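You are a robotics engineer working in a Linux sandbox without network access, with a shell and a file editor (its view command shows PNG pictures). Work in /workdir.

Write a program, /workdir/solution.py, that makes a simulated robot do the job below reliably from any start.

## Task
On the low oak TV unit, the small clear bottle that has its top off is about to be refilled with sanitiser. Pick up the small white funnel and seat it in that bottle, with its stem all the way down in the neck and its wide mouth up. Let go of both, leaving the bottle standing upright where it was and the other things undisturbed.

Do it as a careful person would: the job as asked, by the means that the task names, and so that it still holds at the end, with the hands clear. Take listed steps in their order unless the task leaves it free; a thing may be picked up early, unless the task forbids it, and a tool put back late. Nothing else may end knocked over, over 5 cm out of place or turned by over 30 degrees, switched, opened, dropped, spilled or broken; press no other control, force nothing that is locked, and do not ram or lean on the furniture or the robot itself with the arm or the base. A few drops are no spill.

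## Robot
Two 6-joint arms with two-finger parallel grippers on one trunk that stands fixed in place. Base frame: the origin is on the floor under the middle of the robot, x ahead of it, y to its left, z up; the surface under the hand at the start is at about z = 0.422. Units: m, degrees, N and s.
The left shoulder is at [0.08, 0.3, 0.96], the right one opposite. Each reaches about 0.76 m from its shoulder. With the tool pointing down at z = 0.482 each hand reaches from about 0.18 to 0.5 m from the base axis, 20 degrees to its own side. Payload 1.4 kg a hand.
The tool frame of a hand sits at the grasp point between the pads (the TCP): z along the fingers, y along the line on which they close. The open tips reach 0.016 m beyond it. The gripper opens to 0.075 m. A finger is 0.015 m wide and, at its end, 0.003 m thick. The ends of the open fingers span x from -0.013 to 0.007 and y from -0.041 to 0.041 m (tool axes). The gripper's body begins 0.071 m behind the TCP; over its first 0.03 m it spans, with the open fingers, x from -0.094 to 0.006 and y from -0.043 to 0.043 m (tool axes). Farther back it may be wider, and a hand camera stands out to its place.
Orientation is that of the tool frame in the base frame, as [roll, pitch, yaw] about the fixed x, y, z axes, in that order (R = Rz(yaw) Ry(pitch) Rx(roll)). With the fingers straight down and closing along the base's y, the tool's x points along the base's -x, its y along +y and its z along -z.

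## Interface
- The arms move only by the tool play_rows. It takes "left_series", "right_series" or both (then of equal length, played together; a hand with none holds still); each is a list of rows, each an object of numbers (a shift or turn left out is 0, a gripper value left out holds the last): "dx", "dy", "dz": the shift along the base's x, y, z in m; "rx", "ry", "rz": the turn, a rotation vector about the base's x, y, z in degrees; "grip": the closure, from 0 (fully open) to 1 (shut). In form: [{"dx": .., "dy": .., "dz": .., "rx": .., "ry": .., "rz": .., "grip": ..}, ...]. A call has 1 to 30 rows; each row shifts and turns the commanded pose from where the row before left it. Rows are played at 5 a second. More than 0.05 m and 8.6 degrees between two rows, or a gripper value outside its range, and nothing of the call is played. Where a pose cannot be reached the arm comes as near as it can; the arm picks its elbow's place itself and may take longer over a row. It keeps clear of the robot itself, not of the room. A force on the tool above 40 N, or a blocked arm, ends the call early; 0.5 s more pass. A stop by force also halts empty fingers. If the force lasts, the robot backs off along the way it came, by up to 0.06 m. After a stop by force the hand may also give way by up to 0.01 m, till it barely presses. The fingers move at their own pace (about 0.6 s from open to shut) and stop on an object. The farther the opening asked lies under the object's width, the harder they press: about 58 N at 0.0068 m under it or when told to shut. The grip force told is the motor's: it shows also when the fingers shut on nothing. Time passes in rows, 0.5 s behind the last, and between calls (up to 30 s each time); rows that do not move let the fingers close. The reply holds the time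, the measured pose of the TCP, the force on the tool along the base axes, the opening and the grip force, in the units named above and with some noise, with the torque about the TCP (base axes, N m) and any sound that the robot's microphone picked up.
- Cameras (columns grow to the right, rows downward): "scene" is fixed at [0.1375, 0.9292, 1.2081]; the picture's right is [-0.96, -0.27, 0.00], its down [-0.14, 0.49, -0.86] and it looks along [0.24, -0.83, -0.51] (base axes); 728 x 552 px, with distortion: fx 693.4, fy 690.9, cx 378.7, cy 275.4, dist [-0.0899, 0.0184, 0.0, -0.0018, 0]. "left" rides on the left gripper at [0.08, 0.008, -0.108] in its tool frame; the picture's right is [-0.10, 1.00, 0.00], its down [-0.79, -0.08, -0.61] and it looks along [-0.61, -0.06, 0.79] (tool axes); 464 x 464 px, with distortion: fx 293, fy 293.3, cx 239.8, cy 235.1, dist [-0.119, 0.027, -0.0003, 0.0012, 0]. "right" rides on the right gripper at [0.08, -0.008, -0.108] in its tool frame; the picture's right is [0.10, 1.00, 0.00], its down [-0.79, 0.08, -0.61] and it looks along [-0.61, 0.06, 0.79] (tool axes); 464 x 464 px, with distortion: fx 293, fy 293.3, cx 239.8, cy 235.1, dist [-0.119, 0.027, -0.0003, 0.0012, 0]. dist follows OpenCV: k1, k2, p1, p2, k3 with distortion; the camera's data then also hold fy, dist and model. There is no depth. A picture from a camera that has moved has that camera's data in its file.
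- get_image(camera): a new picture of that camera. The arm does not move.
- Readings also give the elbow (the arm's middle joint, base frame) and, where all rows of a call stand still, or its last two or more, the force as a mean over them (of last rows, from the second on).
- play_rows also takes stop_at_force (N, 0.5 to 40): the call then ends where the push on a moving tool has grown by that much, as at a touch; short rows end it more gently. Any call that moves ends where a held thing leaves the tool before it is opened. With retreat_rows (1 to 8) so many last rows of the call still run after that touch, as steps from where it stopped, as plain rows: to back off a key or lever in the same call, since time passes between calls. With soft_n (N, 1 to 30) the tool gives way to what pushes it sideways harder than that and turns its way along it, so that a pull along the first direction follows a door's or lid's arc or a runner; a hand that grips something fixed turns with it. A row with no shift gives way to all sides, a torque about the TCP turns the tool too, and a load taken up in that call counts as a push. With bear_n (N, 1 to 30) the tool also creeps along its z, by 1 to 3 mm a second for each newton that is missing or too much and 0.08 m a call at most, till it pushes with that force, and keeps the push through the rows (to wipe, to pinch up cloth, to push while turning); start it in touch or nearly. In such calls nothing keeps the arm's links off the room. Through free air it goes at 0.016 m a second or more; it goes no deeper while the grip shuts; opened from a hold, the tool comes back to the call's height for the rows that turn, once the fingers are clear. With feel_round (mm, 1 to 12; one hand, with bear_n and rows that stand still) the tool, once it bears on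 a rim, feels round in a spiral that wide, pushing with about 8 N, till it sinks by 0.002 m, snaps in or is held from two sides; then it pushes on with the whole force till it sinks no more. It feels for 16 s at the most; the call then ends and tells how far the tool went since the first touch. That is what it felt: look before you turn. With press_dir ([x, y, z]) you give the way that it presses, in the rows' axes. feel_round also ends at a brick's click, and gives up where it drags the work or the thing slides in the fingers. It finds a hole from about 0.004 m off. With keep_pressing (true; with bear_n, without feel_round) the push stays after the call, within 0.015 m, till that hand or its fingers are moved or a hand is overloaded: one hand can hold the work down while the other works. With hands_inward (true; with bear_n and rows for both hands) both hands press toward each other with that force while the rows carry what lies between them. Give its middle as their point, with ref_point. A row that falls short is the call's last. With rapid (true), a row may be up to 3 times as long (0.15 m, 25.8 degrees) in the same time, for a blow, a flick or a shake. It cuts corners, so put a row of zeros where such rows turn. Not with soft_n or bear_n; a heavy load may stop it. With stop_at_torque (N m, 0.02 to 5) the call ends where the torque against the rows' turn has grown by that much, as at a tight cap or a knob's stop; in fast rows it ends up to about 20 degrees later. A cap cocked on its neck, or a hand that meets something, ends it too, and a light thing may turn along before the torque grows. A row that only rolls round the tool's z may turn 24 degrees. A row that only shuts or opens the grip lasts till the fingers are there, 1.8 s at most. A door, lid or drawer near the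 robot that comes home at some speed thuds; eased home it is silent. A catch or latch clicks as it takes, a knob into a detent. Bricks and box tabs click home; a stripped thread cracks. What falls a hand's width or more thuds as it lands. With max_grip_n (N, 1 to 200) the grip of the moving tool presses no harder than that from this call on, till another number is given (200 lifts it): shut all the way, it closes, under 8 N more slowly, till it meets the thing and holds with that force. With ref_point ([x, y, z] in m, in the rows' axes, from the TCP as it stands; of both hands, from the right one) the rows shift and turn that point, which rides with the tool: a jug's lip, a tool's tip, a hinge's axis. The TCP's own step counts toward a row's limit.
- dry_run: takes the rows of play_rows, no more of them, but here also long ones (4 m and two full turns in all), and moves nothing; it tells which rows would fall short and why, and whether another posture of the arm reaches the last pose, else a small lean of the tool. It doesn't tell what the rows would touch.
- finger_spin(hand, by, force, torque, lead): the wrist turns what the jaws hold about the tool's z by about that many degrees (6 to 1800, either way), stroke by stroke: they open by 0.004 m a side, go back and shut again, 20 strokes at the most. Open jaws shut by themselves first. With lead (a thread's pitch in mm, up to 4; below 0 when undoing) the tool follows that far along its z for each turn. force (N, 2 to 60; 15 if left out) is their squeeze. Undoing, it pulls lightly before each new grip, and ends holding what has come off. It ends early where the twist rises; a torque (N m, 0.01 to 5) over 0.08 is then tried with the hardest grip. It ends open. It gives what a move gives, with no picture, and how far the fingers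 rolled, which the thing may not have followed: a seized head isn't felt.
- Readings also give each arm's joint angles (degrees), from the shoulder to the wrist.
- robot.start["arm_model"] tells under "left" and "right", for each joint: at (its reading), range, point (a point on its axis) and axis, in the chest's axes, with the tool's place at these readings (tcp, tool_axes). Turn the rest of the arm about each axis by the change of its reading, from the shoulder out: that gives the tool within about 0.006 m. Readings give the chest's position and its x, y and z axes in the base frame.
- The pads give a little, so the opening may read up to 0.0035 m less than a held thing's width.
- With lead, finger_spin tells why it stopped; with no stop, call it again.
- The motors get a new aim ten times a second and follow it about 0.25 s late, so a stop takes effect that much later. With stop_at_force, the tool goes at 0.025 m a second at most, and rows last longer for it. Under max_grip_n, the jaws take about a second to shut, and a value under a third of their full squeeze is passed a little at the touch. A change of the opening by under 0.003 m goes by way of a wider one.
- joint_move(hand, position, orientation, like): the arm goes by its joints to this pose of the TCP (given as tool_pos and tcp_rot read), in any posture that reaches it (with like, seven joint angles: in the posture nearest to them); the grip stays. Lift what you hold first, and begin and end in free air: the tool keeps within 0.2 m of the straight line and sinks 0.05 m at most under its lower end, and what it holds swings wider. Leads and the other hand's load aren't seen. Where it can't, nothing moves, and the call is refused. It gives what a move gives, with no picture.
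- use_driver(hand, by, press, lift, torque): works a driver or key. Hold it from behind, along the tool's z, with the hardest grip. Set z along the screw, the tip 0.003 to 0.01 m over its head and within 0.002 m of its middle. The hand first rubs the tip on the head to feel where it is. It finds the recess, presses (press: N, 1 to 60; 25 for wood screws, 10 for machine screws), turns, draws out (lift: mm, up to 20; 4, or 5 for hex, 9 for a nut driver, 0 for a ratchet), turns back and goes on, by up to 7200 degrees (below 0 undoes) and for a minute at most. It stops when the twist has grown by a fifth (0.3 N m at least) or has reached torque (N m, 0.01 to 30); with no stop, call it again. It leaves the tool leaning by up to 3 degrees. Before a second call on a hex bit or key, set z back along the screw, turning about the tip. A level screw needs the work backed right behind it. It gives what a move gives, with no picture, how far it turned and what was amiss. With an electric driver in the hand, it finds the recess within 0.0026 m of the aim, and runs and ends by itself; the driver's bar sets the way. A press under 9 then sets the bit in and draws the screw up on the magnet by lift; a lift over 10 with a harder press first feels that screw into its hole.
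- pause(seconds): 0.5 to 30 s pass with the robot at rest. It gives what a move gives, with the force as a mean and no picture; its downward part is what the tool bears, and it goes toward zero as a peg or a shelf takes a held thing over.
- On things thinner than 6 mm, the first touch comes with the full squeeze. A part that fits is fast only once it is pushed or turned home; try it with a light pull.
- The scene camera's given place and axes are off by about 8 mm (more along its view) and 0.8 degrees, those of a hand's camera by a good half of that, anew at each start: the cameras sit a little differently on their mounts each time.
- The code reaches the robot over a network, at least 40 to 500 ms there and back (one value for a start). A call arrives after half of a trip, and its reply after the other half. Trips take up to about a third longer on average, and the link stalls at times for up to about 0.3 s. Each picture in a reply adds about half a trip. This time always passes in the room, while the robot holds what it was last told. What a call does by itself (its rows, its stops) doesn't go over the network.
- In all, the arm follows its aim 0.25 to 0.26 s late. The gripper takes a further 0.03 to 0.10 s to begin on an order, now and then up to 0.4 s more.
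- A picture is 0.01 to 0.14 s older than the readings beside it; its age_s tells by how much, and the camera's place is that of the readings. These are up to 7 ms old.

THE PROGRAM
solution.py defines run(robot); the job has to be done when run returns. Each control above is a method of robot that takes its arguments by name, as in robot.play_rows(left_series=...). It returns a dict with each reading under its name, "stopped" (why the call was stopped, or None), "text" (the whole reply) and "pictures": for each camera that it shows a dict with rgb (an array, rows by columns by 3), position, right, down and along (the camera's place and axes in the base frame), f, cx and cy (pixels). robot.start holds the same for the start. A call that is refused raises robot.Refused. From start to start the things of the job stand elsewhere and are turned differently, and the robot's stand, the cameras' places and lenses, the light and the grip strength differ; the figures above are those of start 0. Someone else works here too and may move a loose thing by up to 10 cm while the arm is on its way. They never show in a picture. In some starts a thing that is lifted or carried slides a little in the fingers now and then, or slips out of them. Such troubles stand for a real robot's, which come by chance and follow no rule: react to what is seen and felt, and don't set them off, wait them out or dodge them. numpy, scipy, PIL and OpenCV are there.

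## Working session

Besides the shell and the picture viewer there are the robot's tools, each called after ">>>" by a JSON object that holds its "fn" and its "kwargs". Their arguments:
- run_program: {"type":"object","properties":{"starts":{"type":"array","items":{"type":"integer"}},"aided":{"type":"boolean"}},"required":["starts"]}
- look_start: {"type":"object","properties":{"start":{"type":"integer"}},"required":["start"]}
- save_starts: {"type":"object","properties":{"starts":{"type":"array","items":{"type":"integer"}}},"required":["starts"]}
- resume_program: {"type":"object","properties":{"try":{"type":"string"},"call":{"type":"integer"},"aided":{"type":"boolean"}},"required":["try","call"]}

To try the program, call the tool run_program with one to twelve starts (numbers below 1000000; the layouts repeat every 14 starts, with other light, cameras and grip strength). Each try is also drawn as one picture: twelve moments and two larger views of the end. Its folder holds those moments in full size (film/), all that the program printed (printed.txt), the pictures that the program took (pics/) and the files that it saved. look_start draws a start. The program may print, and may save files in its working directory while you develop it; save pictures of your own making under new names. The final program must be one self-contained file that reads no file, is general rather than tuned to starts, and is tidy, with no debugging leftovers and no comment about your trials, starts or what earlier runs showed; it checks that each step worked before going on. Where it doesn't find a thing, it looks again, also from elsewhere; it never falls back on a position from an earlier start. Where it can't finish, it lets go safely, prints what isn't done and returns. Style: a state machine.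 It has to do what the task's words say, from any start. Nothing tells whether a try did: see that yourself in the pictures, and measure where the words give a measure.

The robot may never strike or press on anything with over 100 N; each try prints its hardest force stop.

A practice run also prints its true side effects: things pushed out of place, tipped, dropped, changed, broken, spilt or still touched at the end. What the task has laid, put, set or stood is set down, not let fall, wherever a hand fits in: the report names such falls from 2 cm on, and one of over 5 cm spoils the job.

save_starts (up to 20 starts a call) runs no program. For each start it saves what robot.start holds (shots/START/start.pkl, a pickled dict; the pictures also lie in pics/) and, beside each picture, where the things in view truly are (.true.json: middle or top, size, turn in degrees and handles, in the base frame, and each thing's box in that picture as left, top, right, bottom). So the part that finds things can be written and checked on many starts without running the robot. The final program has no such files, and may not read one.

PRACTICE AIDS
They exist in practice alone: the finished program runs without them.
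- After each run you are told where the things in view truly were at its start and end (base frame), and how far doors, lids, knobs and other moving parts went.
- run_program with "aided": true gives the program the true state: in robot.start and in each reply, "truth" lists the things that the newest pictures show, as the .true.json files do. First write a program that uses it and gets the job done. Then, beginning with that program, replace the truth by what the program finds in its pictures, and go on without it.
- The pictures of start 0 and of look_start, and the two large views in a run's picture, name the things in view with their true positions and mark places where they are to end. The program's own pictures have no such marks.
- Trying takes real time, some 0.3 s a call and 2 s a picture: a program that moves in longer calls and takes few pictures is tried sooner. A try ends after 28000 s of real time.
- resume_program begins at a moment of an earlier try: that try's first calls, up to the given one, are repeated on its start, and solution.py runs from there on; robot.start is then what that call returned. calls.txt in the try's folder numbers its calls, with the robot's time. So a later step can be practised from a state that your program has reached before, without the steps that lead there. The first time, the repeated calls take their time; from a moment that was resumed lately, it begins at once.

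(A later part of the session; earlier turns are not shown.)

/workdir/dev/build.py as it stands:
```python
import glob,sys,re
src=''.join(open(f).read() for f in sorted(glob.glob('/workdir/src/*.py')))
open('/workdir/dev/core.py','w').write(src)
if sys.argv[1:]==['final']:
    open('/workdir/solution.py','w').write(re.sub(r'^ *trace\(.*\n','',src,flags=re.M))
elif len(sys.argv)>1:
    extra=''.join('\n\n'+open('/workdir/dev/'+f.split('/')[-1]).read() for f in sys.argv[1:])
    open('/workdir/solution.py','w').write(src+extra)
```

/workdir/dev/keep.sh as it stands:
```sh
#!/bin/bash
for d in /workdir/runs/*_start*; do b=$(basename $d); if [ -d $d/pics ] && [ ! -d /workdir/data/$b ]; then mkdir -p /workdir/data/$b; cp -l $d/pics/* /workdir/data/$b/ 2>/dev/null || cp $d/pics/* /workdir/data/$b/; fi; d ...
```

View /workdir/runs/045_start37/film.png

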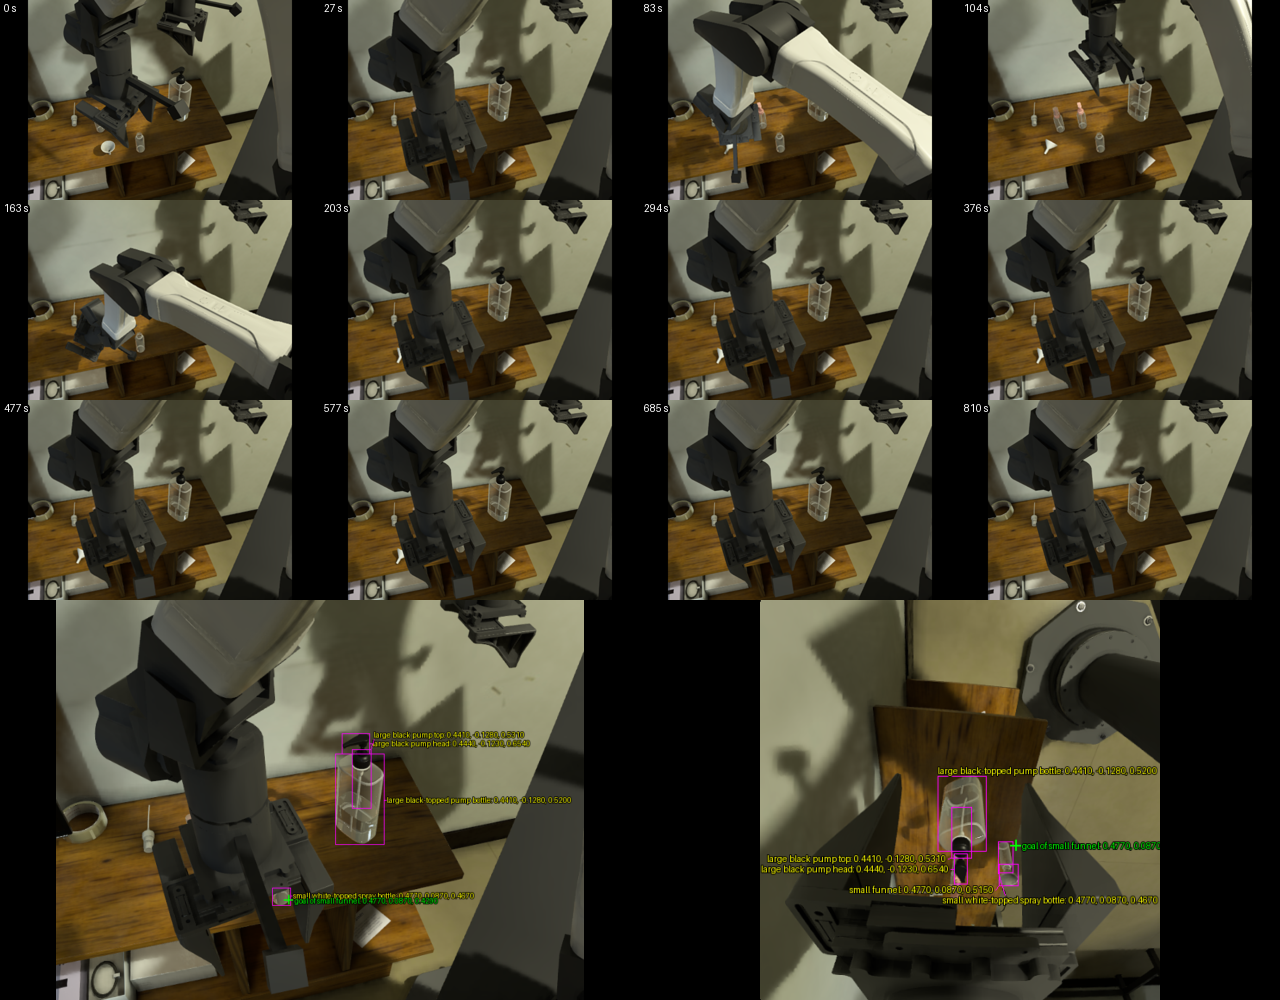

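```bash
cd /workdir; python3 dev/build.py final; cd dev; python3 lint.py; cd ..; grep -n "trace\|_tb\|truth\|open(" solution.py; cp solution.py dev/old/final_v4.py; rm -rf dev/old/src_v4; cp -r src dev/old/src_v4; diff dev/old/final_v3.py solution.py | head -150
```

```text
lines 1608 False False False
unused ['_', '__init__']
undefined set()
5,6c5,6
< at the edge of reach is first slid nearer. Funnel, bottle and fingers are located by fitting their
< outlines to the pictures, and the last centimetres of each move are steered by the hand's own camera.
---
> at the edge of reach is first tugged or raked nearer. Funnel, bottle and fingers are located by fitting
> their outlines to the pictures, and the last centimetres of each move are steered by the hand's own camera.
822a823
> RAKE_DIP = 0.007  # how far a raking finger sinks as it comes in from the edge of reach
824,827c825,829
< # A way to hold the funnel: its pose in the tool frame, the fingers' opening round it, and what speaks against it.
< Grip = namedtuple("Grip", "hold opening cost")
< # An arm grips the funnel so and takes it there. A tug only slides it along the table.
< Leg = namedtuple("Leg", "arm grip target is_tug", defaults=[False])
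---
> # A way to hold the funnel: its pose in the tool frame, the fingers' opening round it, what speaks against it,
> # and the tool's axes where they are not free to turn round the funnel.
> Grip = namedtuple("Grip", "hold opening cost rot", defaults=[None])
> # An arm takes the funnel there with that grip: it carries it, tugs it along the table or rakes it with one finger.
> Leg = namedtuple("Leg", "arm grip target manner", defaults=["carry"])
915a918,919
>     if grip.rot is not None:
>         return target.pos - grip.rot @ grip.hold.pos, grip.rot
919a924,929
> def from_edge(room, spots):
>     """How far spots on the table are from its front edge."""
>     away, wall = room.wall
>     return spots @ away - wall + TABLE_DEPTH
> 
> 
922d931
<     away, wall = room.wall
925c934
<     return spots[clear & (spots @ away > wall - TABLE_DEPTH + 0.065)]
---
>     return spots[clear & (from_edge(room, spots) > 0.065)]
961c970,1005
<     return costs.min() if helps else np.inf, Leg(arm, TUGS[costs.argmin()], Pose(spot, funnel.axis), True)
---
>     return costs.min() if helps else np.inf, Leg(arm, TUGS[costs.argmin()], Pose(spot, funnel.axis), "tug")
> 
> 
> def rake_poses(room, arm):
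>     """Tool poses within reach that have one open finger just before the top of the lying funnel's mouth."""
>     funnel = room.funnel
>     choices = lattice(np.arange(-100, 101, 10), np.arange(-30, 31, 5), np.arange(130, 171, 5), [0, 3, 6, 9])
>     heading, depth = np.arctan2(*(funnel.pos - arm.base)[1::-1]), choices[:, 3] / 1000
>     rots = turn(UP * heading) @ Rotation.from_euler("zxy", choices[:, :3], degrees=True).as_matrix()
>     edgewise, facing, _ = (funnel.axis @ rots).T
>     half_gap = np.sign(facing)[:, None] * rots[:, :, 1] * OPEN_GAP / 2
>     rise = np.outer(FUNNEL_RADIUS - depth, unit(UP - funnel.axis * funnel.axis[2]))
>     tip = funnel.pos + rise + np.outer(0.004 + 0.006 * np.abs(edgewise), funnel.axis)
>     pos = tip - half_gap - rots @ FINGERTIP
>     joints, spare = arm.solve(pos + UP * arm.table_error, rots)
>     shoulder_left = np.degrees(arm.limits[1, 1] - joints[:, 1])
>     wants = [(0.009 - depth) / 0.003, (1 - np.abs(facing)) / 0.2, (3 - shoulder_left) / 1.5, (0.015 - spare) / 0.008]
>     able = arm.can_take(joints, spare - 0.004) & ((tip - 2 * half_gap)[:, 2] > TABLE_Z + RAKE_DIP + 0.005)
>     return pos[able], rots[able], np.sum(np.maximum(wants, 0) ** 2, axis=0)[able]
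> 
> 
> def plan_rake(room, arm):
>     """The leg that pushes a lying funnel stem first, which turns its mouth toward the arm; or None."""
>     funnel = room.funnel
>     inward, stemward = unit((arm.base - funnel.pos) * LEVEL), unit(-funnel.axis * LEVEL)
>     middle = funnel.pos + 0.02 * stemward
>     strokes = free_of(room, middle + np.vstack([far * bearing(SPINS) for far in (0.03, 0.045, 0.06)])) - middle
>     pos, rots, costs = rake_poses(room, arm)
>     if not (len(pos) and len(strokes) and on_table(funnel) and abs(funnel.axis[2]) < 0.8 and inward @ stemward > -0.7):
>         return None
>     stroke = strokes[length(strokes - 0.06 * unit(stemward + 0.2 * inward)).argmin()]
>     gap = np.min([room.clearance(*arm.balls(arm.solve(pos + by, rots)[0], OPEN_GAP))
>                   for by in (0, stroke, STAND_OFF * way_out(rots))], axis=0)
>     best = np.where(gap > 0.008, costs + np.maximum((0.025 - gap) / 0.008, 0) ** 2, np.inf).argmin()
>     grip = Grip(Pose((funnel.pos - pos[best]) @ rots[best], funnel.axis @ rots[best]), OPEN_GAP, 0, rots[best])
>     return Leg(arm, grip, Pose(funnel.pos + stroke, funnel.axis), "rake") if gap[best] > 0.008 else None
975,978c1019,1022
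<         firsts = options
<         at_start = dislike + costs(room.funnel) + [0 if first_arm in (arm, None) else np.inf for arm, _ in options]
<         tug_cost, tug = min((plan_tug(room, arm, failures) for arm in arms if first_arm in (arm, None)),
<                             key=lambda option: option[0])
---
>         firsts, to_grip = options, costs(room.funnel)
>         first_arms = [first_arm] if first_arm else arms
>         at_start = dislike + to_grip + [0 if arm in first_arms else np.inf for arm, _ in options]
>         tug_cost, tug = min((plan_tug(room, arm, failures) for arm in first_arms), key=lambda option: option[0])
980a1025,1026
>         if to_grip.min() == np.inf:
>             return plan_rake(room, min(first_arms, key=lambda arm: length(room.funnel.pos - arm.base)))
986a1033
>             doubt += max((0.105 - from_edge(room, target.pos - 0.02 * target.axis)) / 0.025, 0) ** 2  # it may roll off
1325a1373,1374
>         if leg.manner == "rake":
>             return self.rake
1353c1402
<         if self.leg.is_tug:
---
>         if self.leg.manner == "tug":
1369a1419,1436
>         return self.survey
> 
>     def rake(self):
>         """Set one finger before the mouth of a funnel that no grip reaches, and push it round toward the arm."""
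>         arm, hold = self.arm, self.leg.grip.hold
>         back, inward = -arm.rot @ FINGER_LINE, unit((arm.base - self.funnel.pos) * LEVEL)
> 
>         def go(offset):
>             return arm.shift(self.funnel.pos + offset - arm.from_tool(hold).pos, hold.pos, 0.03)
> 
>         for offset in (0.05 * way_out(arm.rot), 0.022 * back, 0 * back):
>             self.funnel = track_funnel(arm.look(), self.funnel)
>             if not self.funnel:
>                 return self.recover
>             go(offset)
>         if any(go(short * inward - RAKE_DIP * UP) for short in (0.008, 0.012, 0.016, 0.02)):
>             arm.shift(self.leg.target.pos - self.room.funnel.pos, hold.pos, 0.03)
>         self.back_off()
```

>>> {"fn": "run_program", "kwargs": {"starts": [124,125,126,127,128,129,130,131,132,133,134,135]}}

```text
start 124: the program ran to its end; ended at 138 s after 64 calls; force stops 0; side effects: none; picture: runs/046_start124/film.png
truly, at the start (base frame, m): small funnel middle [0.412, 0.025, 0.445], turned 106.0 degrees; small white-topped spray bottle middle [0.33, -0.032, 0.467], turned -47.0 degrees; large black pump head middle [0.373, -0.193, 0.654], slid to -0.0 (shut 0.0, open 0.014); large black pump top middle [0.37, -0.199, 0.531], turned 165.0 degrees; large black-topped pump bottle middle [0.37, -0.199, 0.52], turned 165.0 degrees; small pink pump middle [0.529, -0.04, 0.533], slid to -0.0 (shut 0.0, open 0.006); pink pump top middle [0.525, -0.037, 0.474], turned -41.0 degrees; pink spray button middle [0.587, 0.022, 0.533], slid to -0.0 (shut 0.0, open 0.005); clear spray cover middle [0.587, 0.022, 0.529], turned -35.0 degrees; small pink-topped lotion bottle middle [0.525, -0.037, 0.467], turned -41.0 degrees; pink spray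 top middle [0.587, 0.022, 0.475], turned -35.0 degrees; small pink-topped spray bottle middle [0.587, 0.022, 0.467], turned -35.0 degrees
truly, at the end (base frame, m): small funnel middle [0.33, -0.032, 0.515], turned 151.0 degrees; small white-topped spray bottle middle [0.33, -0.032, 0.467], turned -47.0 degrees; large black pump head middle [0.373, -0.193, 0.654], slid to -0.0 (shut 0.0, open 0.014); large black pump top middle [0.37, -0.199, 0.531], turned 165.0 degrees; large black-topped pump bottle middle [0.37, -0.199, 0.52], turned 165.0 degrees; small pink pump middle [0.529, -0.04, 0.533], slid to -0.0 (shut 0.0, open 0.006)
truly, parts that move: large black pump head slides from 0 (shut) to 14 (open) mm: -0 at the start, -0 to -0 on the way, -0 at the end; small pink pump slides from 0 (shut) to 6 (open) mm: -0 at the start, -0 to -0 on the way, -0 at the end; pink spray button slides from 0 (shut) to 5 (open) mm: -0 at the start, -0 to -0 on the way, -0 at the end; white spray button slides from 0 (shut) to 5 (open) mm: -0 at the start, -0 to -0 on the way, -0 at the end
Done: the funnel is seated in the bottle.

start 125: the program ran to its end; ended at 181 s after 98 calls; force stops 0; side effects: none; picture: runs/046_start125/film.png
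truly, at the start (base frame, m): small funnel middle [0.504, 0.022, 0.445], turned 142.0 degrees; small white-topped spray bottle middle [0.639, -0.097, 0.467], turned -24.0 degrees; large black pump head middle [0.444, -0.193, 0.654], slid to -0.0 (shut 0.0, open 0.014); large black pump top middle [0.441, -0.199, 0.531], turned 165.0 degrees; large black-topped pump bottle middle [0.441, -0.199, 0.52], turned 165.0 degrees; small pink pump middle [0.6, -0.04, 0.533], slid to -0.0 (shut 0.0, open 0.006); pink pump top middle [0.596, -0.037, 0.474], turned -41.0 degrees; pink spray button middle [0.658, 0.022, 0.533], slid to -0.0 (shut 0.0, open 0.005); clear spray cover middle [0.658, 0.022, 0.529], turned -35.0 degrees; pink spray top middle [0.658, 0.022, 0.475], turned -35.0 degrees; small pink-topped lotion bottle middle [0.596, -0.037, 0.467], turned -41.0 degrees; small pink-topped spray bottle middle [0.658, 0.022, 0.467], turned -35.0 degrees
truly, at the end (base frame, m): small funnel middle [0.64, -0.098, 0.515], turned 138.0 degrees; small white-topped spray bottle middle [0.64, -0.098, 0.467], turned -24.0 degrees; large black pump head middle [0.444, -0.193, 0.654], slid to -0.0 (shut 0.0, open 0.014); large black pump top middle [0.441, -0.199, 0.531], turned 165.0 degrees; large black-topped pump bottle middle [0.441, -0.199, 0.52], turned 165.0 degrees
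truly, parts that move: large black pump head slides from 0 (shut) to 14 (open) mm: -0 at the start, -0 to -0 on the way, -0 at the end; small pink pump slides from 0 (shut) to 6 (open) mm: -0 at the start, -0 to -0 on the way, -0 at the end; pink spray button slides from 0 (shut) to 5 (open) mm: -0 at the start, -0 to -0 on the way, -0 at the end; white spray button slides from 0 (shut) to 5 (open) mm: -0 at the start, -0 to -0 on the way, -0 at the end
Done: the funnel is seated in the bottle.

start 126: the program ran to its end; ended at 205 s after 80 calls; force stops 0; side effects: none; picture: runs/046_start126/film.png
truly, at the start (base frame, m): small funnel middle [0.536, 0.137, 0.445], turned -7.0 degrees; small white-topped spray bottle middle [0.486, -0.017, 0.467], turned -60.0 degrees; large black pump head middle [0.409, -0.158, 0.654], slid to -0.0 (shut 0.0, open 0.014); large black pump top middle [0.405, -0.163, 0.531], turned 165.0 degrees; large black-topped pump bottle middle [0.405, -0.163, 0.52], turned 165.0 degrees; small pink pump middle [0.565, -0.005, 0.533], slid to -0.0 (shut 0.0, open 0.006); pink pump top middle [0.561, -0.001, 0.474], turned -41.0 degrees; pink spray button middle [0.623, 0.057, 0.533], slid to -0.0 (shut 0.0, open 0.005); clear spray cover middle [0.623, 0.057, 0.529], turned -35.0 degrees; small pink-topped lotion bottle middle [0.561, -0.001, 0.467], turned -41.0 degrees; pink spray top middle [0.623, 0.057, 0.475], turned -35.0 degrees; small pink-topped spray bottle middle [0.623, 0.057, 0.467], turned -35.0 degrees
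truly, at the end (base frame, m): small funnel middle [0.486, -0.017, 0.515], turned -80.0 degrees; small white-topped spray bottle middle [0.486, -0.017, 0.467], turned -60.0 degrees; large black pump head middle [0.409, -0.158, 0.654], slid to -0.0 (shut 0.0, open 0.014); large black pump top middle [0.405, -0.163, 0.531], turned 165.0 degrees; large black-topped pump bottle middle [0.405, -0.163, 0.52], turned 165.0 degrees
truly, parts that move: large black pump head slides from 0 (shut) to 14 (open) mm: -0 at the start, -0 to -0 on the way, -0 at the end; small pink pump slides from 0 (shut) to 6 (open) mm: -0 at the start, -0 to -0 on the way, -0 at the end; pink spray button slides from 0 (shut) to 5 (open) mm: -0 at the start, -0 to -0 on the way, -0 at the end; white spray button slides from 0 (shut) to 5 (open) mm: -0 at the start, -0 to -0 on the way, -0 at the end
Done: the funnel is seated in the bottle.

start 127: the program ran to its end; ended at 126 s after 58 calls; force stops 0; side effects: none; picture: runs/046_start127/film.png
truly, at the start (base frame, m): small funnel middle [0.474, 0.052, 0.445], turned 33.0 degrees; small white-topped spray bottle middle [0.354, -0.067, 0.467], turned 18.0 degrees; large black pump head middle [0.409, -0.158, 0.654], slid to -0.0 (shut 0.0, open 0.014); large black pump top middle [0.405, -0.163, 0.531], turned 165.0 degrees; large black-topped pump bottle middle [0.405, -0.163, 0.52], turned 165.0 degrees; small pink pump middle [0.565, -0.005, 0.533], slid to -0.0 (shut 0.0, open 0.006); pink spray button middle [0.623, 0.057, 0.533], slid to -0.0 (shut 0.0, open 0.005); clear spray cover middle [0.623, 0.057, 0.529], turned -35.0 degrees; pink pump top middle [0.561, -0.001, 0.474], turned -41.0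 degrees; pink spray top middle [0.623, 0.057, 0.475], turned -35.0 degrees; small pink-topped lotion bottle middle [0.561, -0.001, 0.467], turned -41.0 degrees; small pink-topped spray bottle middle [0.623, 0.057, 0.467], turned -35.0 degrees
truly, at the end (base frame, m): small funnel middle [0.354, -0.067, 0.515], turned 8.0 degrees; small white-topped spray bottle middle [0.354, -0.067, 0.467], turned 18.0 degrees; large black pump head middle [0.409, -0.158, 0.654], slid to -0.0 (shut 0.0, open 0.014); large black pump top middle [0.405, -0.163, 0.531], turned 165.0 degrees; large black-topped pump bottle middle [0.405, -0.163, 0.52], turned 165.0 degrees
truly, parts that move: large black pump head slides from 0 (shut) to 14 (open) mm: -0 at the start, -0 to -0 on the way, -0 at the end; small pink pump slides from 0 (shut) to 6 (open) mm: -0 at the start, -0 to -0 on the way, -0 at the end; pink spray button slides from 0 (shut) to 5 (open) mm: -0 at the start, -0 to -0 on the way, -0 at the end; white spray button slides from 0 (shut) to 5 (open) mm: -0 at the start, -0 to -0 on the way, -0 at the end
Done: the funnel is seated in the bottle.

start 128: the program ran to its end; ended at 284 s after 108 calls; force stops 0; side effects: none; picture: runs/046_start128/film.png
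truly, at the start (base frame, m): small funnel middle [0.53, 0.112, 0.445], turned 147.0 degrees; small white-topped spray bottle middle [0.621, -0.085, 0.467], turned 98.0 degrees; large black pump head middle [0.409, -0.158, 0.654], slid to -0.0 (shut 0.0, open 0.014); large black pump top middle [0.405, -0.163, 0.531], turned 165.0 degrees; large black-topped pump bottle middle [0.405, -0.163, 0.52], turned 165.0 degrees; small pink pump middle [0.565, -0.005, 0.533], slid to -0.0 (shut 0.0, open 0.006); pink pump top middle [0.561, -0.001, 0.474], turned -41.0 degrees; small pink-topped lotion bottle middle [0.561, -0.001, 0.467], turned -41.0 degrees; pink spray button middle [0.623, 0.057, 0.533], slid to -0.0 (shut 0.0, open 0.005); clear spray cover middle [0.623, 0.057, 0.529], turned -35.0 degrees; pink spray top middle [0.623, 0.057, 0.475], turned -35.0 degrees; small pink-topped spray bottle middle [0.623, 0.057, 0.467], turned -35.0 degrees
truly, at the end (base frame, m): small funnel middle [0.621, -0.085, 0.515], turned 135.0 degrees; small white-topped spray bottle middle [0.621, -0.085, 0.467], turned 98.0 degrees; large black pump head middle [0.409, -0.158, 0.654], slid to -0.0 (shut 0.0, open 0.014); large black pump top middle [0.405, -0.163, 0.531], turned 165.0 degrees; large black-topped pump bottle middle [0.405, -0.163, 0.52], turned 165.0 degrees
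truly, parts that move: large black pump head slides from 0 (shut) to 14 (open) mm: -0 at the start, -0 to -0 on the way, -0 at the end; small pink pump slides from 0 (shut) to 6 (open) mm: -0 at the start, -0 to -0 on the way, -0 at the end; pink spray button slides from 0 (shut) to 5 (open) mm: -0 at the start, -0 to -0 on the way, -0 at the end; white spray button slides from 0 (shut) to 5 (open) mm: -0 at the start, -0 to -0 on the way, -0 at the end
Done: the funnel is seated in the bottle.

start 129: the program ran to its end; ended at 141 s after 67 calls; force stops 0; side effects: none; picture: runs/046_start129/film.png
truly, at the start (base frame, m): small funnel middle [0.511, -0.025, 0.445], turned -47.0 degrees; small white-topped spray bottle middle [0.435, 0.063, 0.467], turned -90.0 degrees; large black pump head middle [0.409, -0.158, 0.654], slid to -0.0 (shut 0.0, open 0.014); large black pump top middle [0.405, -0.163, 0.531], turned 165.0 degrees; large black-topped pump bottle middle [0.405, -0.163, 0.52], turned 165.0 degrees; pink spray button middle [0.623, 0.057, 0.533], slid to -0.0 (shut 0.0, open 0.005); clear spray cover middle [0.623, 0.057, 0.529], turned -35.0 degrees; small pink pump middle [0.565, -0.005, 0.533], slid to -0.0 (shut 0.0, open 0.006); pink spray top middle [0.623, 0.057, 0.475], turned -35.0 degrees; pink pump top middle [0.561, -0.001, 0.474], turned -41.0 degrees; small pink-topped spray bottle middle [0.623, 0.057, 0.467], turned -35.0 degrees; small pink-topped lotion bottle middle [0.561, -0.001, 0.467], turned -41.0 degrees; white spray button middle [0.725, 0.092, 0.432], slid to -0.0 (shut 0.0, open 0.005); clear spray cover middle [0.728, 0.089, 0.432], turned -135.0 degrees
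truly, at the end (base frame, m): small funnel middle [0.435, 0.063, 0.515], turned -2.0 degrees; small white-topped spray bottle middle [0.435, 0.063, 0.467], turned -90.0 degrees; large black pump head middle [0.409, -0.158, 0.654], slid to -0.0 (shut 0.0, open 0.014); large black pump top middle [0.405, -0.163, 0.531], turned 165.0 degrees; large black-topped pump bottle middle [0.405, -0.163, 0.52], turned 165.0 degrees
truly, parts that move: large black pump head slides from 0 (shut) to 14 (open) mm: -0 at the start, -0 to -0 on the way, -0 at the end; pink spray button slides from 0 (shut) to 5 (open) mm: -0 at the start, -0 to -0 on the way, -0 at the end; small pink pump slides from 0 (shut) to 6 (open) mm: -0 at the start, -0 to -0 on the way, -0 at the end; white spray button slides from 0 (shut) to 5 (open) mm: -0 at the start, -0 to -0 on the way, -0 at the end
Done: the funnel is seated in the bottle.

start 130: the program ran to its end; ended at 207 s after 90 calls; force stops 0; side effects: none; picture: runs/046_start130/film.png
truly, at the start (base frame, m): small funnel middle [0.589, 0.19, 0.445], turned -132.0 degrees; small white-topped spray bottle middle [0.453, -0.035, 0.467], turned -133.0 degrees; large black pump head middle [0.409, -0.158, 0.654], slid to -0.0 (shut 0.0, open 0.014); large black pump top middle [0.405, -0.163, 0.531], turned 165.0 degrees; large black-topped pump bottle middle [0.405, -0.163, 0.52], turned 165.0 degrees; small pink pump middle [0.565, -0.005, 0.533], slid to -0.0 (shut 0.0, open 0.006); pink pump top middle [0.561, -0.001, 0.474], turned -41.0 degrees; pink spray button middle [0.623, 0.057, 0.533], slid to -0.0 (shut 0.0, open 0.005); clear spray cover middle [0.623, 0.057, 0.529], turned -35.0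 degrees; pink spray top middle [0.623, 0.057, 0.475], turned -35.0 degrees; small pink-topped lotion bottle middle [0.561, -0.001, 0.467], turned -41.0 degrees; small pink-topped spray bottle middle [0.623, 0.057, 0.467], turned -35.0 degrees
truly, at the end (base frame, m): small funnel middle [0.453, -0.035, 0.515], turned -171.0 degrees; small white-topped spray bottle middle [0.453, -0.035, 0.467], turned -133.0 degrees; large black pump head middle [0.409, -0.158, 0.654], slid to -0.0 (shut 0.0, open 0.014); large black pump top middle [0.405, -0.163, 0.531], turned 165.0 degrees; large black-topped pump bottle middle [0.405, -0.163, 0.52], turned 165.0 degrees
truly, parts that move: large black pump head slides from 0 (shut) to 14 (open) mm: -0 at the start, -0 to -0 on the way, -0 at the end; small pink pump slides from 0 (shut) to 6 (open) mm: -0 at the start, -0 to -0 on the way, -0 at the end; pink spray button slides from 0 (shut) to 5 (open) mm: -0 at the start, -0 to -0 on the way, -0 at the end; white spray button slides from 0 (shut) to 5 (open) mm: -0 at the start, -0 to -0 on the way, -0 at the end
Done: the funnel is seated in the bottle.

start 131: the program ran to its end; ended at 688 s after 368 calls; force stops 0; side effects: none; picture: runs/046_start131/film.png
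truly, at the start (base frame, m): small funnel middle [0.444, 0.035, 0.445], turned 91.0 degrees; small white-topped spray bottle middle [0.541, -0.094, 0.467], turned 49.0 degrees; large black pump head middle [0.373, -0.193, 0.654], slid to -0.0 (shut 0.0, open 0.014); large black pump top middle [0.37, -0.199, 0.531], turned 165.0 degrees; large black-topped pump bottle middle [0.37, -0.199, 0.52], turned 165.0 degrees; small pink pump middle [0.529, -0.04, 0.533], slid to -0.0 (shut 0.0, open 0.006); pink spray button middle [0.587, 0.022, 0.533], slid to -0.0 (shut 0.0, open 0.005); clear spray cover middle [0.587, 0.022, 0.529], turned -35.0 degrees; pink pump top middle [0.525, -0.037, 0.474], turned -41.0 degrees; pink spray top middle [0.587, 0.022, 0.475], turned -35.0 degrees; small pink-topped lotion bottle middle [0.525, -0.037, 0.467], turned -41.0 degrees; small pink-topped spray bottle middle [0.587, 0.022, 0.467], turned -35.0 degrees
truly, at the end (base frame, m): small funnel middle [0.538, -0.093, 0.515], turned 27.0 degrees; small white-topped spray bottle middle [0.538, -0.093, 0.467], turned 49.0 degrees; large black pump head middle [0.373, -0.193, 0.654], slid to -0.0 (shut 0.0, open 0.014); large black pump top middle [0.37, -0.199, 0.531], turned 165.0 degrees; large black-topped pump bottle middle [0.37, -0.199, 0.52], turned 165.0 degrees; small pink pump middle [0.529, -0.04, 0.533], slid to -0.0 (shut 0.0, open 0.006)
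truly, parts that move: large black pump head slides from 0 (shut) to 14 (open) mm: -0 at the start, -0 to -0 on the way, -0 at the end; small pink pump slides from 0 (shut) to 6 (open) mm: -0 at the start, -0 to -0 on the way, -0 at the end; pink spray button slides from 0 (shut) to 5 (open) mm: -0 at the start, -0 to -0 on the way, -0 at the end; white spray button slides from 0 (shut) to 5 (open) mm: -0 at the start, -0 to -0 on the way, -0 at the end
Done: the funnel is seated in the bottle.

start 132: the program ran to its end; ended at 227 s after 89 calls; force stops 0; side effects: none; picture: runs/046_start132/film.png
truly, at the start (base frame, m): small funnel middle [0.473, 0.064, 0.445], turned 59.0 degrees; small white-topped spray bottle middle [0.414, -0.107, 0.467], turned -81.0 degrees; large black pump head middle [0.373, -0.193, 0.654], slid to -0.0 (shut 0.0, open 0.014); large black pump top middle [0.37, -0.199, 0.531], turned 165.0 degrees; large black-topped pump bottle middle [0.37, -0.199, 0.52], turned 165.0 degrees; small pink pump middle [0.529, -0.04, 0.533], slid to -0.0 (shut 0.0, open 0.006); pink spray button middle [0.587, 0.022, 0.533], slid to -0.0 (shut 0.0, open 0.005); clear spray cover middle [0.587, 0.022, 0.529], turned -35.0 degrees; pink pump top middle [0.525, -0.037, 0.474], turned -41.0 degrees; pink spray top middle [0.587, 0.022, 0.475], turned -35.0 degrees; small pink-topped lotion bottle middle [0.525, -0.037, 0.467], turned -41.0 degrees; small pink-topped spray bottle middle [0.587, 0.022, 0.467], turned -35.0 degrees
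truly, at the end (base frame, m): small funnel middle [0.414, -0.107, 0.515], turned -58.0 degrees; small white-topped spray bottle middle [0.414, -0.107, 0.467], turned -81.0 degrees; large black pump head middle [0.373, -0.193, 0.654], slid to -0.0 (shut 0.0, open 0.014); large black pump top middle [0.37, -0.199, 0.531], turned 165.0 degrees; large black-topped pump bottle middle [0.37, -0.199, 0.52], turned 165.0 degrees; small pink pump middle [0.529, -0.04, 0.533], slid to -0.0 (shut 0.0, open 0.006)
truly, parts that move: large black pump head slides from 0 (shut) to 14 (open) mm: -0 at the start, -0 to -0 on the way, -0 at the end; small pink pump slides from 0 (shut) to 6 (open) mm: -0 at the start, -0 to -0 on the way, -0 at the end; pink spray button slides from 0 (shut) to 5 (open) mm: -0 at the start, -0 to -0 on the way, -0 at the end; white spray button slides from 0 (shut) to 5 (open) mm: -0 at the start, -0 to -0 on the way, -0 at the end
Done: the funnel is seated in the bottle.

start 133: the program ran to its end; ended at 154 s after 86 calls; force stops 0; side effects: none; picture: runs/046_start133/film.png
truly, at the start (base frame, m): small funnel middle [0.602, 0.188, 0.445], turned -130.0 degrees; small white-topped spray bottle middle [0.499, 0.015, 0.467], turned -10.0 degrees; large black pump head middle [0.409, -0.158, 0.654], slid to -0.0 (shut 0.0, open 0.014); large black pump top middle [0.405, -0.163, 0.531], turned 165.0 degrees; large black-topped pump bottle middle [0.405, -0.163, 0.52], turned 165.0 degrees; small pink pump middle [0.565, -0.005, 0.533], slid to -0.0 (shut 0.0, open 0.006); pink pump top middle [0.561, -0.001, 0.474], turned -41.0 degrees; pink spray button middle [0.623, 0.057, 0.533], slid to -0.0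 (shut 0.0, open 0.005); clear spray cover middle [0.623, 0.057, 0.529], turned -35.0 degrees; pink spray top middle [0.623, 0.057, 0.475], turned -35.0 degrees; small pink-topped lotion bottle middle [0.561, -0.001, 0.467], turned -41.0 degrees; small pink-topped spray bottle middle [0.623, 0.057, 0.467], turned -35.0 degrees
truly, at the end (base frame, m): small funnel middle [0.499, 0.015, 0.515], turned -138.0 degrees; small white-topped spray bottle middle [0.499, 0.015, 0.467], turned -10.0 degrees; large black pump head middle [0.409, -0.158, 0.654], slid to -0.0 (shut 0.0, open 0.014); large black pump top middle [0.405, -0.163, 0.531], turned 165.0 degrees; large black-topped pump bottle middle [0.405, -0.163, 0.52], turned 165.0 degrees
truly, parts that move: large black pump head slides from 0 (shut) to 14 (open) mm: -0 at the start, -0 to -0 on the way, -0 at the end; small pink pump slides from 0 (shut) to 6 (open) mm: -0 at the start, -0 to -0 on the way, -0 at the end; pink spray button slides from 0 (shut) to 5 (open) mm: -0 at the start, -0 to -0 on the way, -0 at the end; white spray button slides from 0 (shut) to 5 (open) mm: -0 at the start, -0 to -0 on the way, -0 at the end
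Done: the funnel is seated in the bottle.

start 134: the program ran to its end; ended at 589 s after 179 calls; force stops 0; side effects: unit white spray tipped; funnel tipped; unit white spray was pushed out of place; picture: runs/046_start134/film.png
truly, at the start (base frame, m): small funnel middle [0.423, -0.023, 0.445], turned -144.0 degrees; small white-topped spray bottle middle [0.557, -0.091, 0.467], turned -59.0 degrees; large black pump head middle [0.373, -0.193, 0.654], slid to -0.0 (shut 0.0, open 0.014); large black pump top middle [0.37, -0.199, 0.531], turned 165.0 degrees; large black-topped pump bottle middle [0.37, -0.199, 0.52], turned 165.0 degrees; small pink pump middle [0.529, -0.04, 0.533], slid to -0.0 (shut 0.0, open 0.006); pink pump top middle [0.525, -0.037, 0.474], turned -41.0 degrees; pink spray button middle [0.587, 0.022, 0.533], slid to -0.0 (shut 0.0, open 0.005); clear spray cover middle [0.587, 0.022, 0.529], turned -35.0 degrees; pink spray top middle [0.587, 0.022, 0.475], turned -35.0 degrees; small pink-topped lotion bottle middle [0.525, -0.037, 0.467], turned -41.0 degrees; small pink-topped spray bottle middle [0.587, 0.022, 0.467], turned -35.0 degrees
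truly, at the end (base frame, m): small funnel middle [0.509, -0.23, 0.435], turned 179.0 degrees; small white-topped spray bottle middle [0.557, -0.05, 0.438], turned -1.0 degrees; large black pump head middle [0.373, -0.193, 0.654], slid to -0.0 (shut 0.0, open 0.014); large black pump top middle [0.37, -0.199, 0.531], turned 165.0 degrees; large black-topped pump bottle middle [0.37, -0.199, 0.52], turned 165.0 degrees; small pink pump middle [0.529, -0.04, 0.533], slid to -0.0 (shut 0.0, open 0.006)
truly, parts that move: large black pump head slides from 0 (shut) to 14 (open) mm: -0 at the start, -0 to -0 on the way, -0 at the end; small pink pump slides from 0 (shut) to 6 (open) mm: -0 at the start, -0 to -0 on the way, -0 at the end; pink spray button slides from 0 (shut) to 5 (open) mm: -0 at the start, -0 to -0 on the way, -0 at the end; white spray button slides from 0 (shut) to 5 (open) mm: -0 at the start, -0 to -0 on the way, -0 at the end
Not done: the funnel is not seated in the bottle, as the open bottle was not found.

start 135: the program ran to its end; ended at 139 s after 74 calls; force stops 0; side effects: none; picture: runs/046_start135/film.png
truly, at the start (base frame, m): small funnel middle [0.56, 0.16, 0.445], turned -67.0 degrees; small white-topped spray bottle middle [0.477, 0.087, 0.467], turned 123.0 degrees; large black pump head middle [0.444, -0.123, 0.654], slid to -0.0 (shut 0.0, open 0.014); large black pump top middle [0.441, -0.128, 0.531], turned 165.0 degrees; large black-topped pump bottle middle [0.441, -0.128, 0.52], turned 165.0 degrees; small pink pump middle [0.6, 0.031, 0.533], slid to -0.0 (shut 0.0, open 0.006); pink pump top middle [0.596, 0.034, 0.474], turned -41.0 degrees; small pink-topped lotion bottle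 middle [0.596, 0.034, 0.467], turned -41.0 degrees; pink spray button middle [0.658, 0.092, 0.533], slid to -0.0 (shut 0.0, open 0.005); clear spray cover middle [0.658, 0.092, 0.529], turned -35.0 degrees; pink spray top middle [0.658, 0.092, 0.475], turned -35.0 degrees; small pink-topped spray bottle middle [0.658, 0.092, 0.467], turned -35.0 degrees
truly, at the end (base frame, m): small funnel middle [0.477, 0.087, 0.515], turned -43.0 degrees; small white-topped spray bottle middle [0.477, 0.087, 0.467], turned 123.0 degrees; large black pump head middle [0.444, -0.123, 0.654], slid to -0.0 (shut 0.0, open 0.014); large black pump top middle [0.441, -0.128, 0.531], turned 165.0 degrees; large black-topped pump bottle middle [0.441, -0.128, 0.52], turned 165.0 degrees
truly, parts that move: large black pump head slides from 0 (shut) to 14 (open) mm: -0 at the start, -0 to -0 on the way, -0 at the end; small pink pump slides from 0 (shut) to 6 (open) mm: -0 at the start, -0 to -0 on the way, -0 at the end; pink spray button slides from 0 (shut) to 5 (open) mm: -0 at the start, -0 to -0 on the way, -0 at the end; white spray button slides from 0 (shut) to 5 (open) mm: -0 at the start, -0 to -0 on the way, -0 at the end
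Done: the funnel is seated in the bottle.
```

```bash
cd /workdir; bash dev/keep.sh; ls runs/046_start134; ls runs/046_start134/pics | grep png | tr '\n' ' '; echo; sed -n 1,110p runs/046_start134/calls.txt | awk '{printf "%s:%s:%s ", $1,$2,substr($4,1,4)}'
```

```text
calls.txt
film
film.png
pics
printed.txt
solution.py
000_left.png 000_right.png 000_scene.png 003_left.png 007_right.png 009_left.png 013_right.png 016_scene.png 021_right.png 026_right.png 028_right.png 030_right.png 033_right.png 041_right.png 043_left.png 046_right.png 050_left.png 052_scene.png 055_right.png 059_right.png 062_right.png 064_right.png 066_right.png 074_right.png 076_left.png 078_right.png 082_left.png 084_scene.png 087_right.png 091_right.png 093_right.png 095_right.png 098_right.png 105_right.png 109_right.png 115_right.png 122_right.png 124_left.png 127_right.png 130_left.png 132_scene.png 135_right.png 137_left.png 139_right.png 142_left.png 146_right.png 149_left.png 151_scene.png 154_right.png 156_left.png 158_right.png 161_left.png 164_right.png 168_left.png 170_scene.png 173_right.png 175_left.png 177_right.png 180_left.png 183_right.png 187_left.png 189_scene.png 192_right.png 194_left.png 196_right.png 199_left.png 202_right.png 206_left.png 208_scene.png 
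1:0.8:join 2:3.6:play 3:3.7:get_ 4:4.9:join 5:7.7:play 6:7.8:get_ 7:11.4:play 8:11.4:get_ 9:15.2:play 10:18.1:play 11:18.2:get_ 12:21.7:play 13:21.8:get_ 14:53.0:play 15:58.2:play 16:58.3:get_ 17:60.2:play 18:62.7:play 19:64.1:play 20:64.2:get_ 21:66.6:play 22:66.7:get_ 23:68.8:play 24:68.9:get_ 25:70.8:play 26:70.9:get_ 27:72.4:play 28:74.2:play 29:77.0:play 30:78.5:play 31:83.7:play 32:83.8:get_ 33:85.3:play 34:85.4:get_ 35:88.9:play 36:88.9:get_ 37:92.5:play 38:95.7:play 39:95.7:get_ 40:99.5:play 41:99.6:get_ 42:135.0:play 43:135.1:get_ 44:137.1:play 45:139.1:play 46:140.3:play 47:140.3:get_ 48:142.7:play 49:142.7:get_ 50:144.8:play 51:144.9:get_ 52:147.1:play 53:147.2:get_ 54:148.7:play 55:150.5:play 56:153.5:play 57:155.0:play 58:160.2:play 59:160.3:get_ 60:161.8:play 61:161.9:get_ 62:165.1:play 63:165.2:get_ 64:168.7:play 65:172.1:play 66:172.2:get_ 67:175.8:play 68:175.9:get_ 69:211.1:play 70:211.2:get_ 71:213.4:play 72:216.1:play 73:217.3:play 74:217.4:get_ 75:219.7:play 76:219.8:get_ 77:221.9:play 78:222.0:get_ 79:224.1:play 80:224.2:get_ 81:226.7:play 82:227.9:play 83:229.3:play 84:231.1:play 85:232.6:play 86:234.4:play 87:234.5:get_ 88:247.3:play 89:249.0:play 90:249.1:get_ 91:257.7:play 92:259.5:play 93:260.3:join 94:266.3:play 95:266.4:get_ 96:274.6:play 97:276.4:play 98:278.1:play 99:280.1:play 100:284.6:play 101:284.6:get_ 102:286.1:play 103:286.2:get_ 104:289.5:play 105:289.6:get_ 106:293.0:play 107:296.4:play 108:296.5:get_ 109:300.4:play 110:300.4:get_ 
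```

View /workdir/runs/046_start134/film.png

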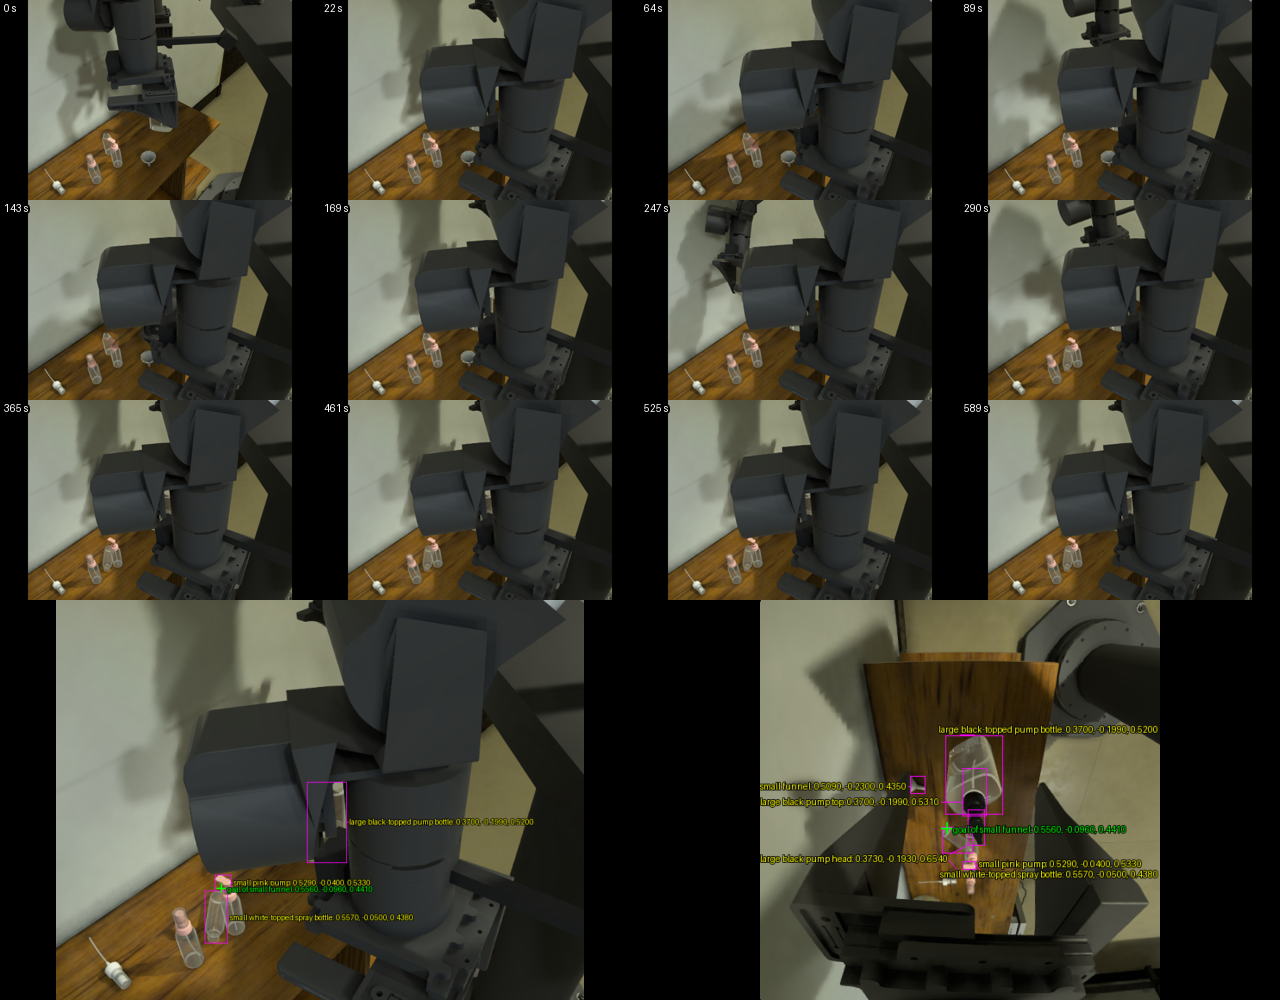

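```bash
cd /workdir; cat > dev/mont.py <<'E'
import sys,cv2,numpy as np,glob
run=sys.argv[1]; ims=[]
for n in sys.argv[2:]:
    f=glob.glob(f'/workdir/data/{run}/{int(n):03d}_*.png')[0]; im=cv2.imread(f)
    if 'scene' not in f: im=im[::-1,::-1]
    im=cv2.resize((255*(im/255)**.7).astype(np.uint8),(400,400)); cv2.putText(im,n,(5,20),0,.7,(0,255,255),2); ims.append(im)
while len(ims)%4: ims.append(ims[0]*0)
cv2.imwrite('/tmp/m.png',np.vstack([np.hstack(ims[i:i+4]) for i in range(0,len(ims),4)]))
E
python3 dev/mont.py 046_start134 21 28 30 33 64 66 95 98 105 109 115 122; cat runs/046_start134/pics/109_right.json | head -c 600
```

```text
{"position": [0.5121, -0.2381, 0.6457], "right": [-0.9776, 0.2074, -0.0381], "down": [0.0012, 0.1865, 0.9824], "along": [0.2108, 0.9603, -0.1826], "f": 293.0, "cx": 239.8, "cy": 235.1, "fy": 293.3, "dist": [-0.119, 0.027, -0.0003, 0.0012, 0], "model": "radial", "age_s": 0.024}
```

View /tmp/m.png

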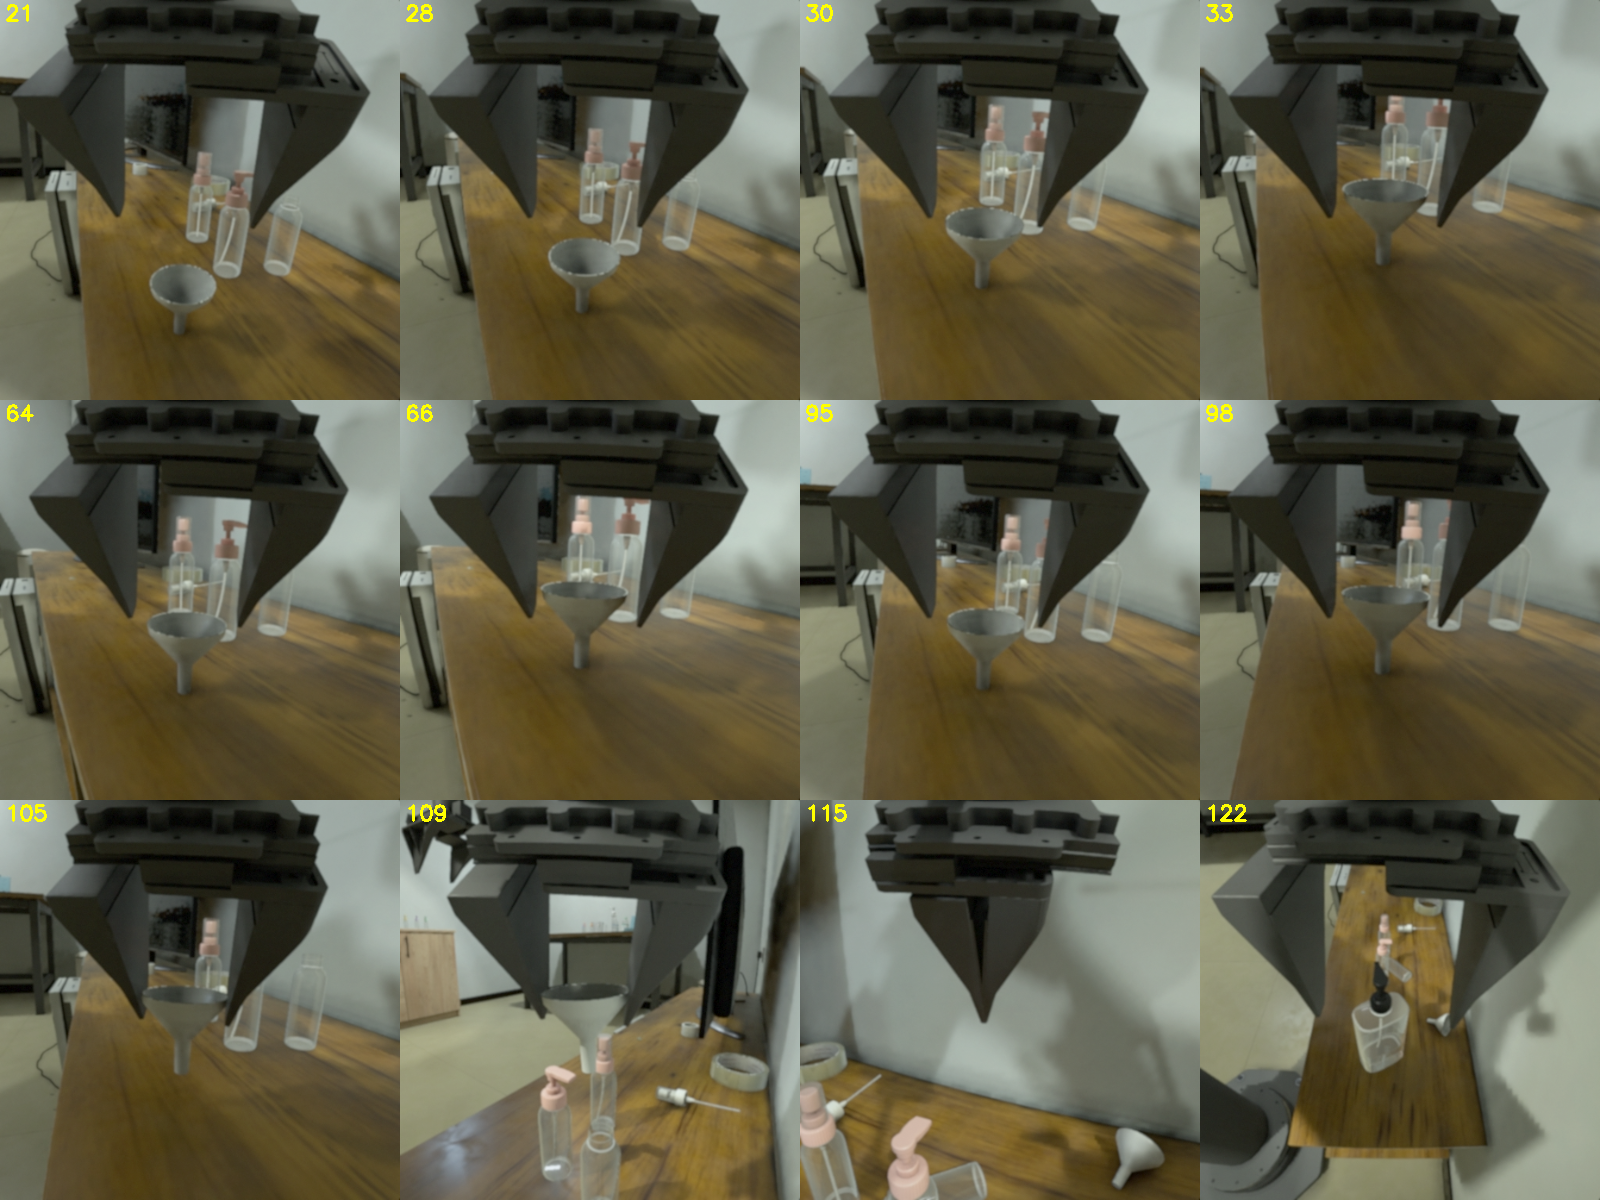

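```bash
cd /workdir; cat > solution.py <<'E'
def show(r):
    for t in r.get("truth",[]):
        if t["name"] in("small funnel","small white-topped spray bottle"): print(t["name"],t["centre"],t["tilt"])
def run(robot):
    print(robot.start["text"][:900]); show(robot.start)
    show(robot.get_image(camera="right"))
    show(robot.get_image(camera="scene"))
E
ls runs/046_start134/; head -3 runs/046_start134/calls.txt; cat runs/046_start134/pics/105_right.json; echo; cat runs/046_start134/pics/115_right.json
```

```text
calls.txt
film
film.png
pics
printed.txt
solution.py
1 0.8 s joint_move
2 3.6 s play_rows
3 3.7 s get_image
{"position": [0.2941, -0.0606, 0.5212], "right": [-0.382, 0.9234, -0.0368], "down": [0.1513, 0.1018, 0.9832], "along": [0.9117, 0.3701, -0.1785], "f": 293.0, "cx": 239.8, "cy": 235.1, "fy": 293.3, "dist": [-0.119, 0.027, -0.0003, 0.0012, 0], "model": "radial", "age_s": 0.034}
{"position": [0.4093, -0.0228, 0.652], "right": [0.4193, 0.9077, 0.0154], "down": [0.2132, -0.1149, 0.9703], "along": [0.8825, -0.4035, -0.2416], "f": 293.0, "cx": 239.8, "cy": 235.1, "fy": 293.3, "dist": [-0.119, 0.027, -0.0003, 0.0012, 0], "model": "radial", "age_s": 0.039}
```

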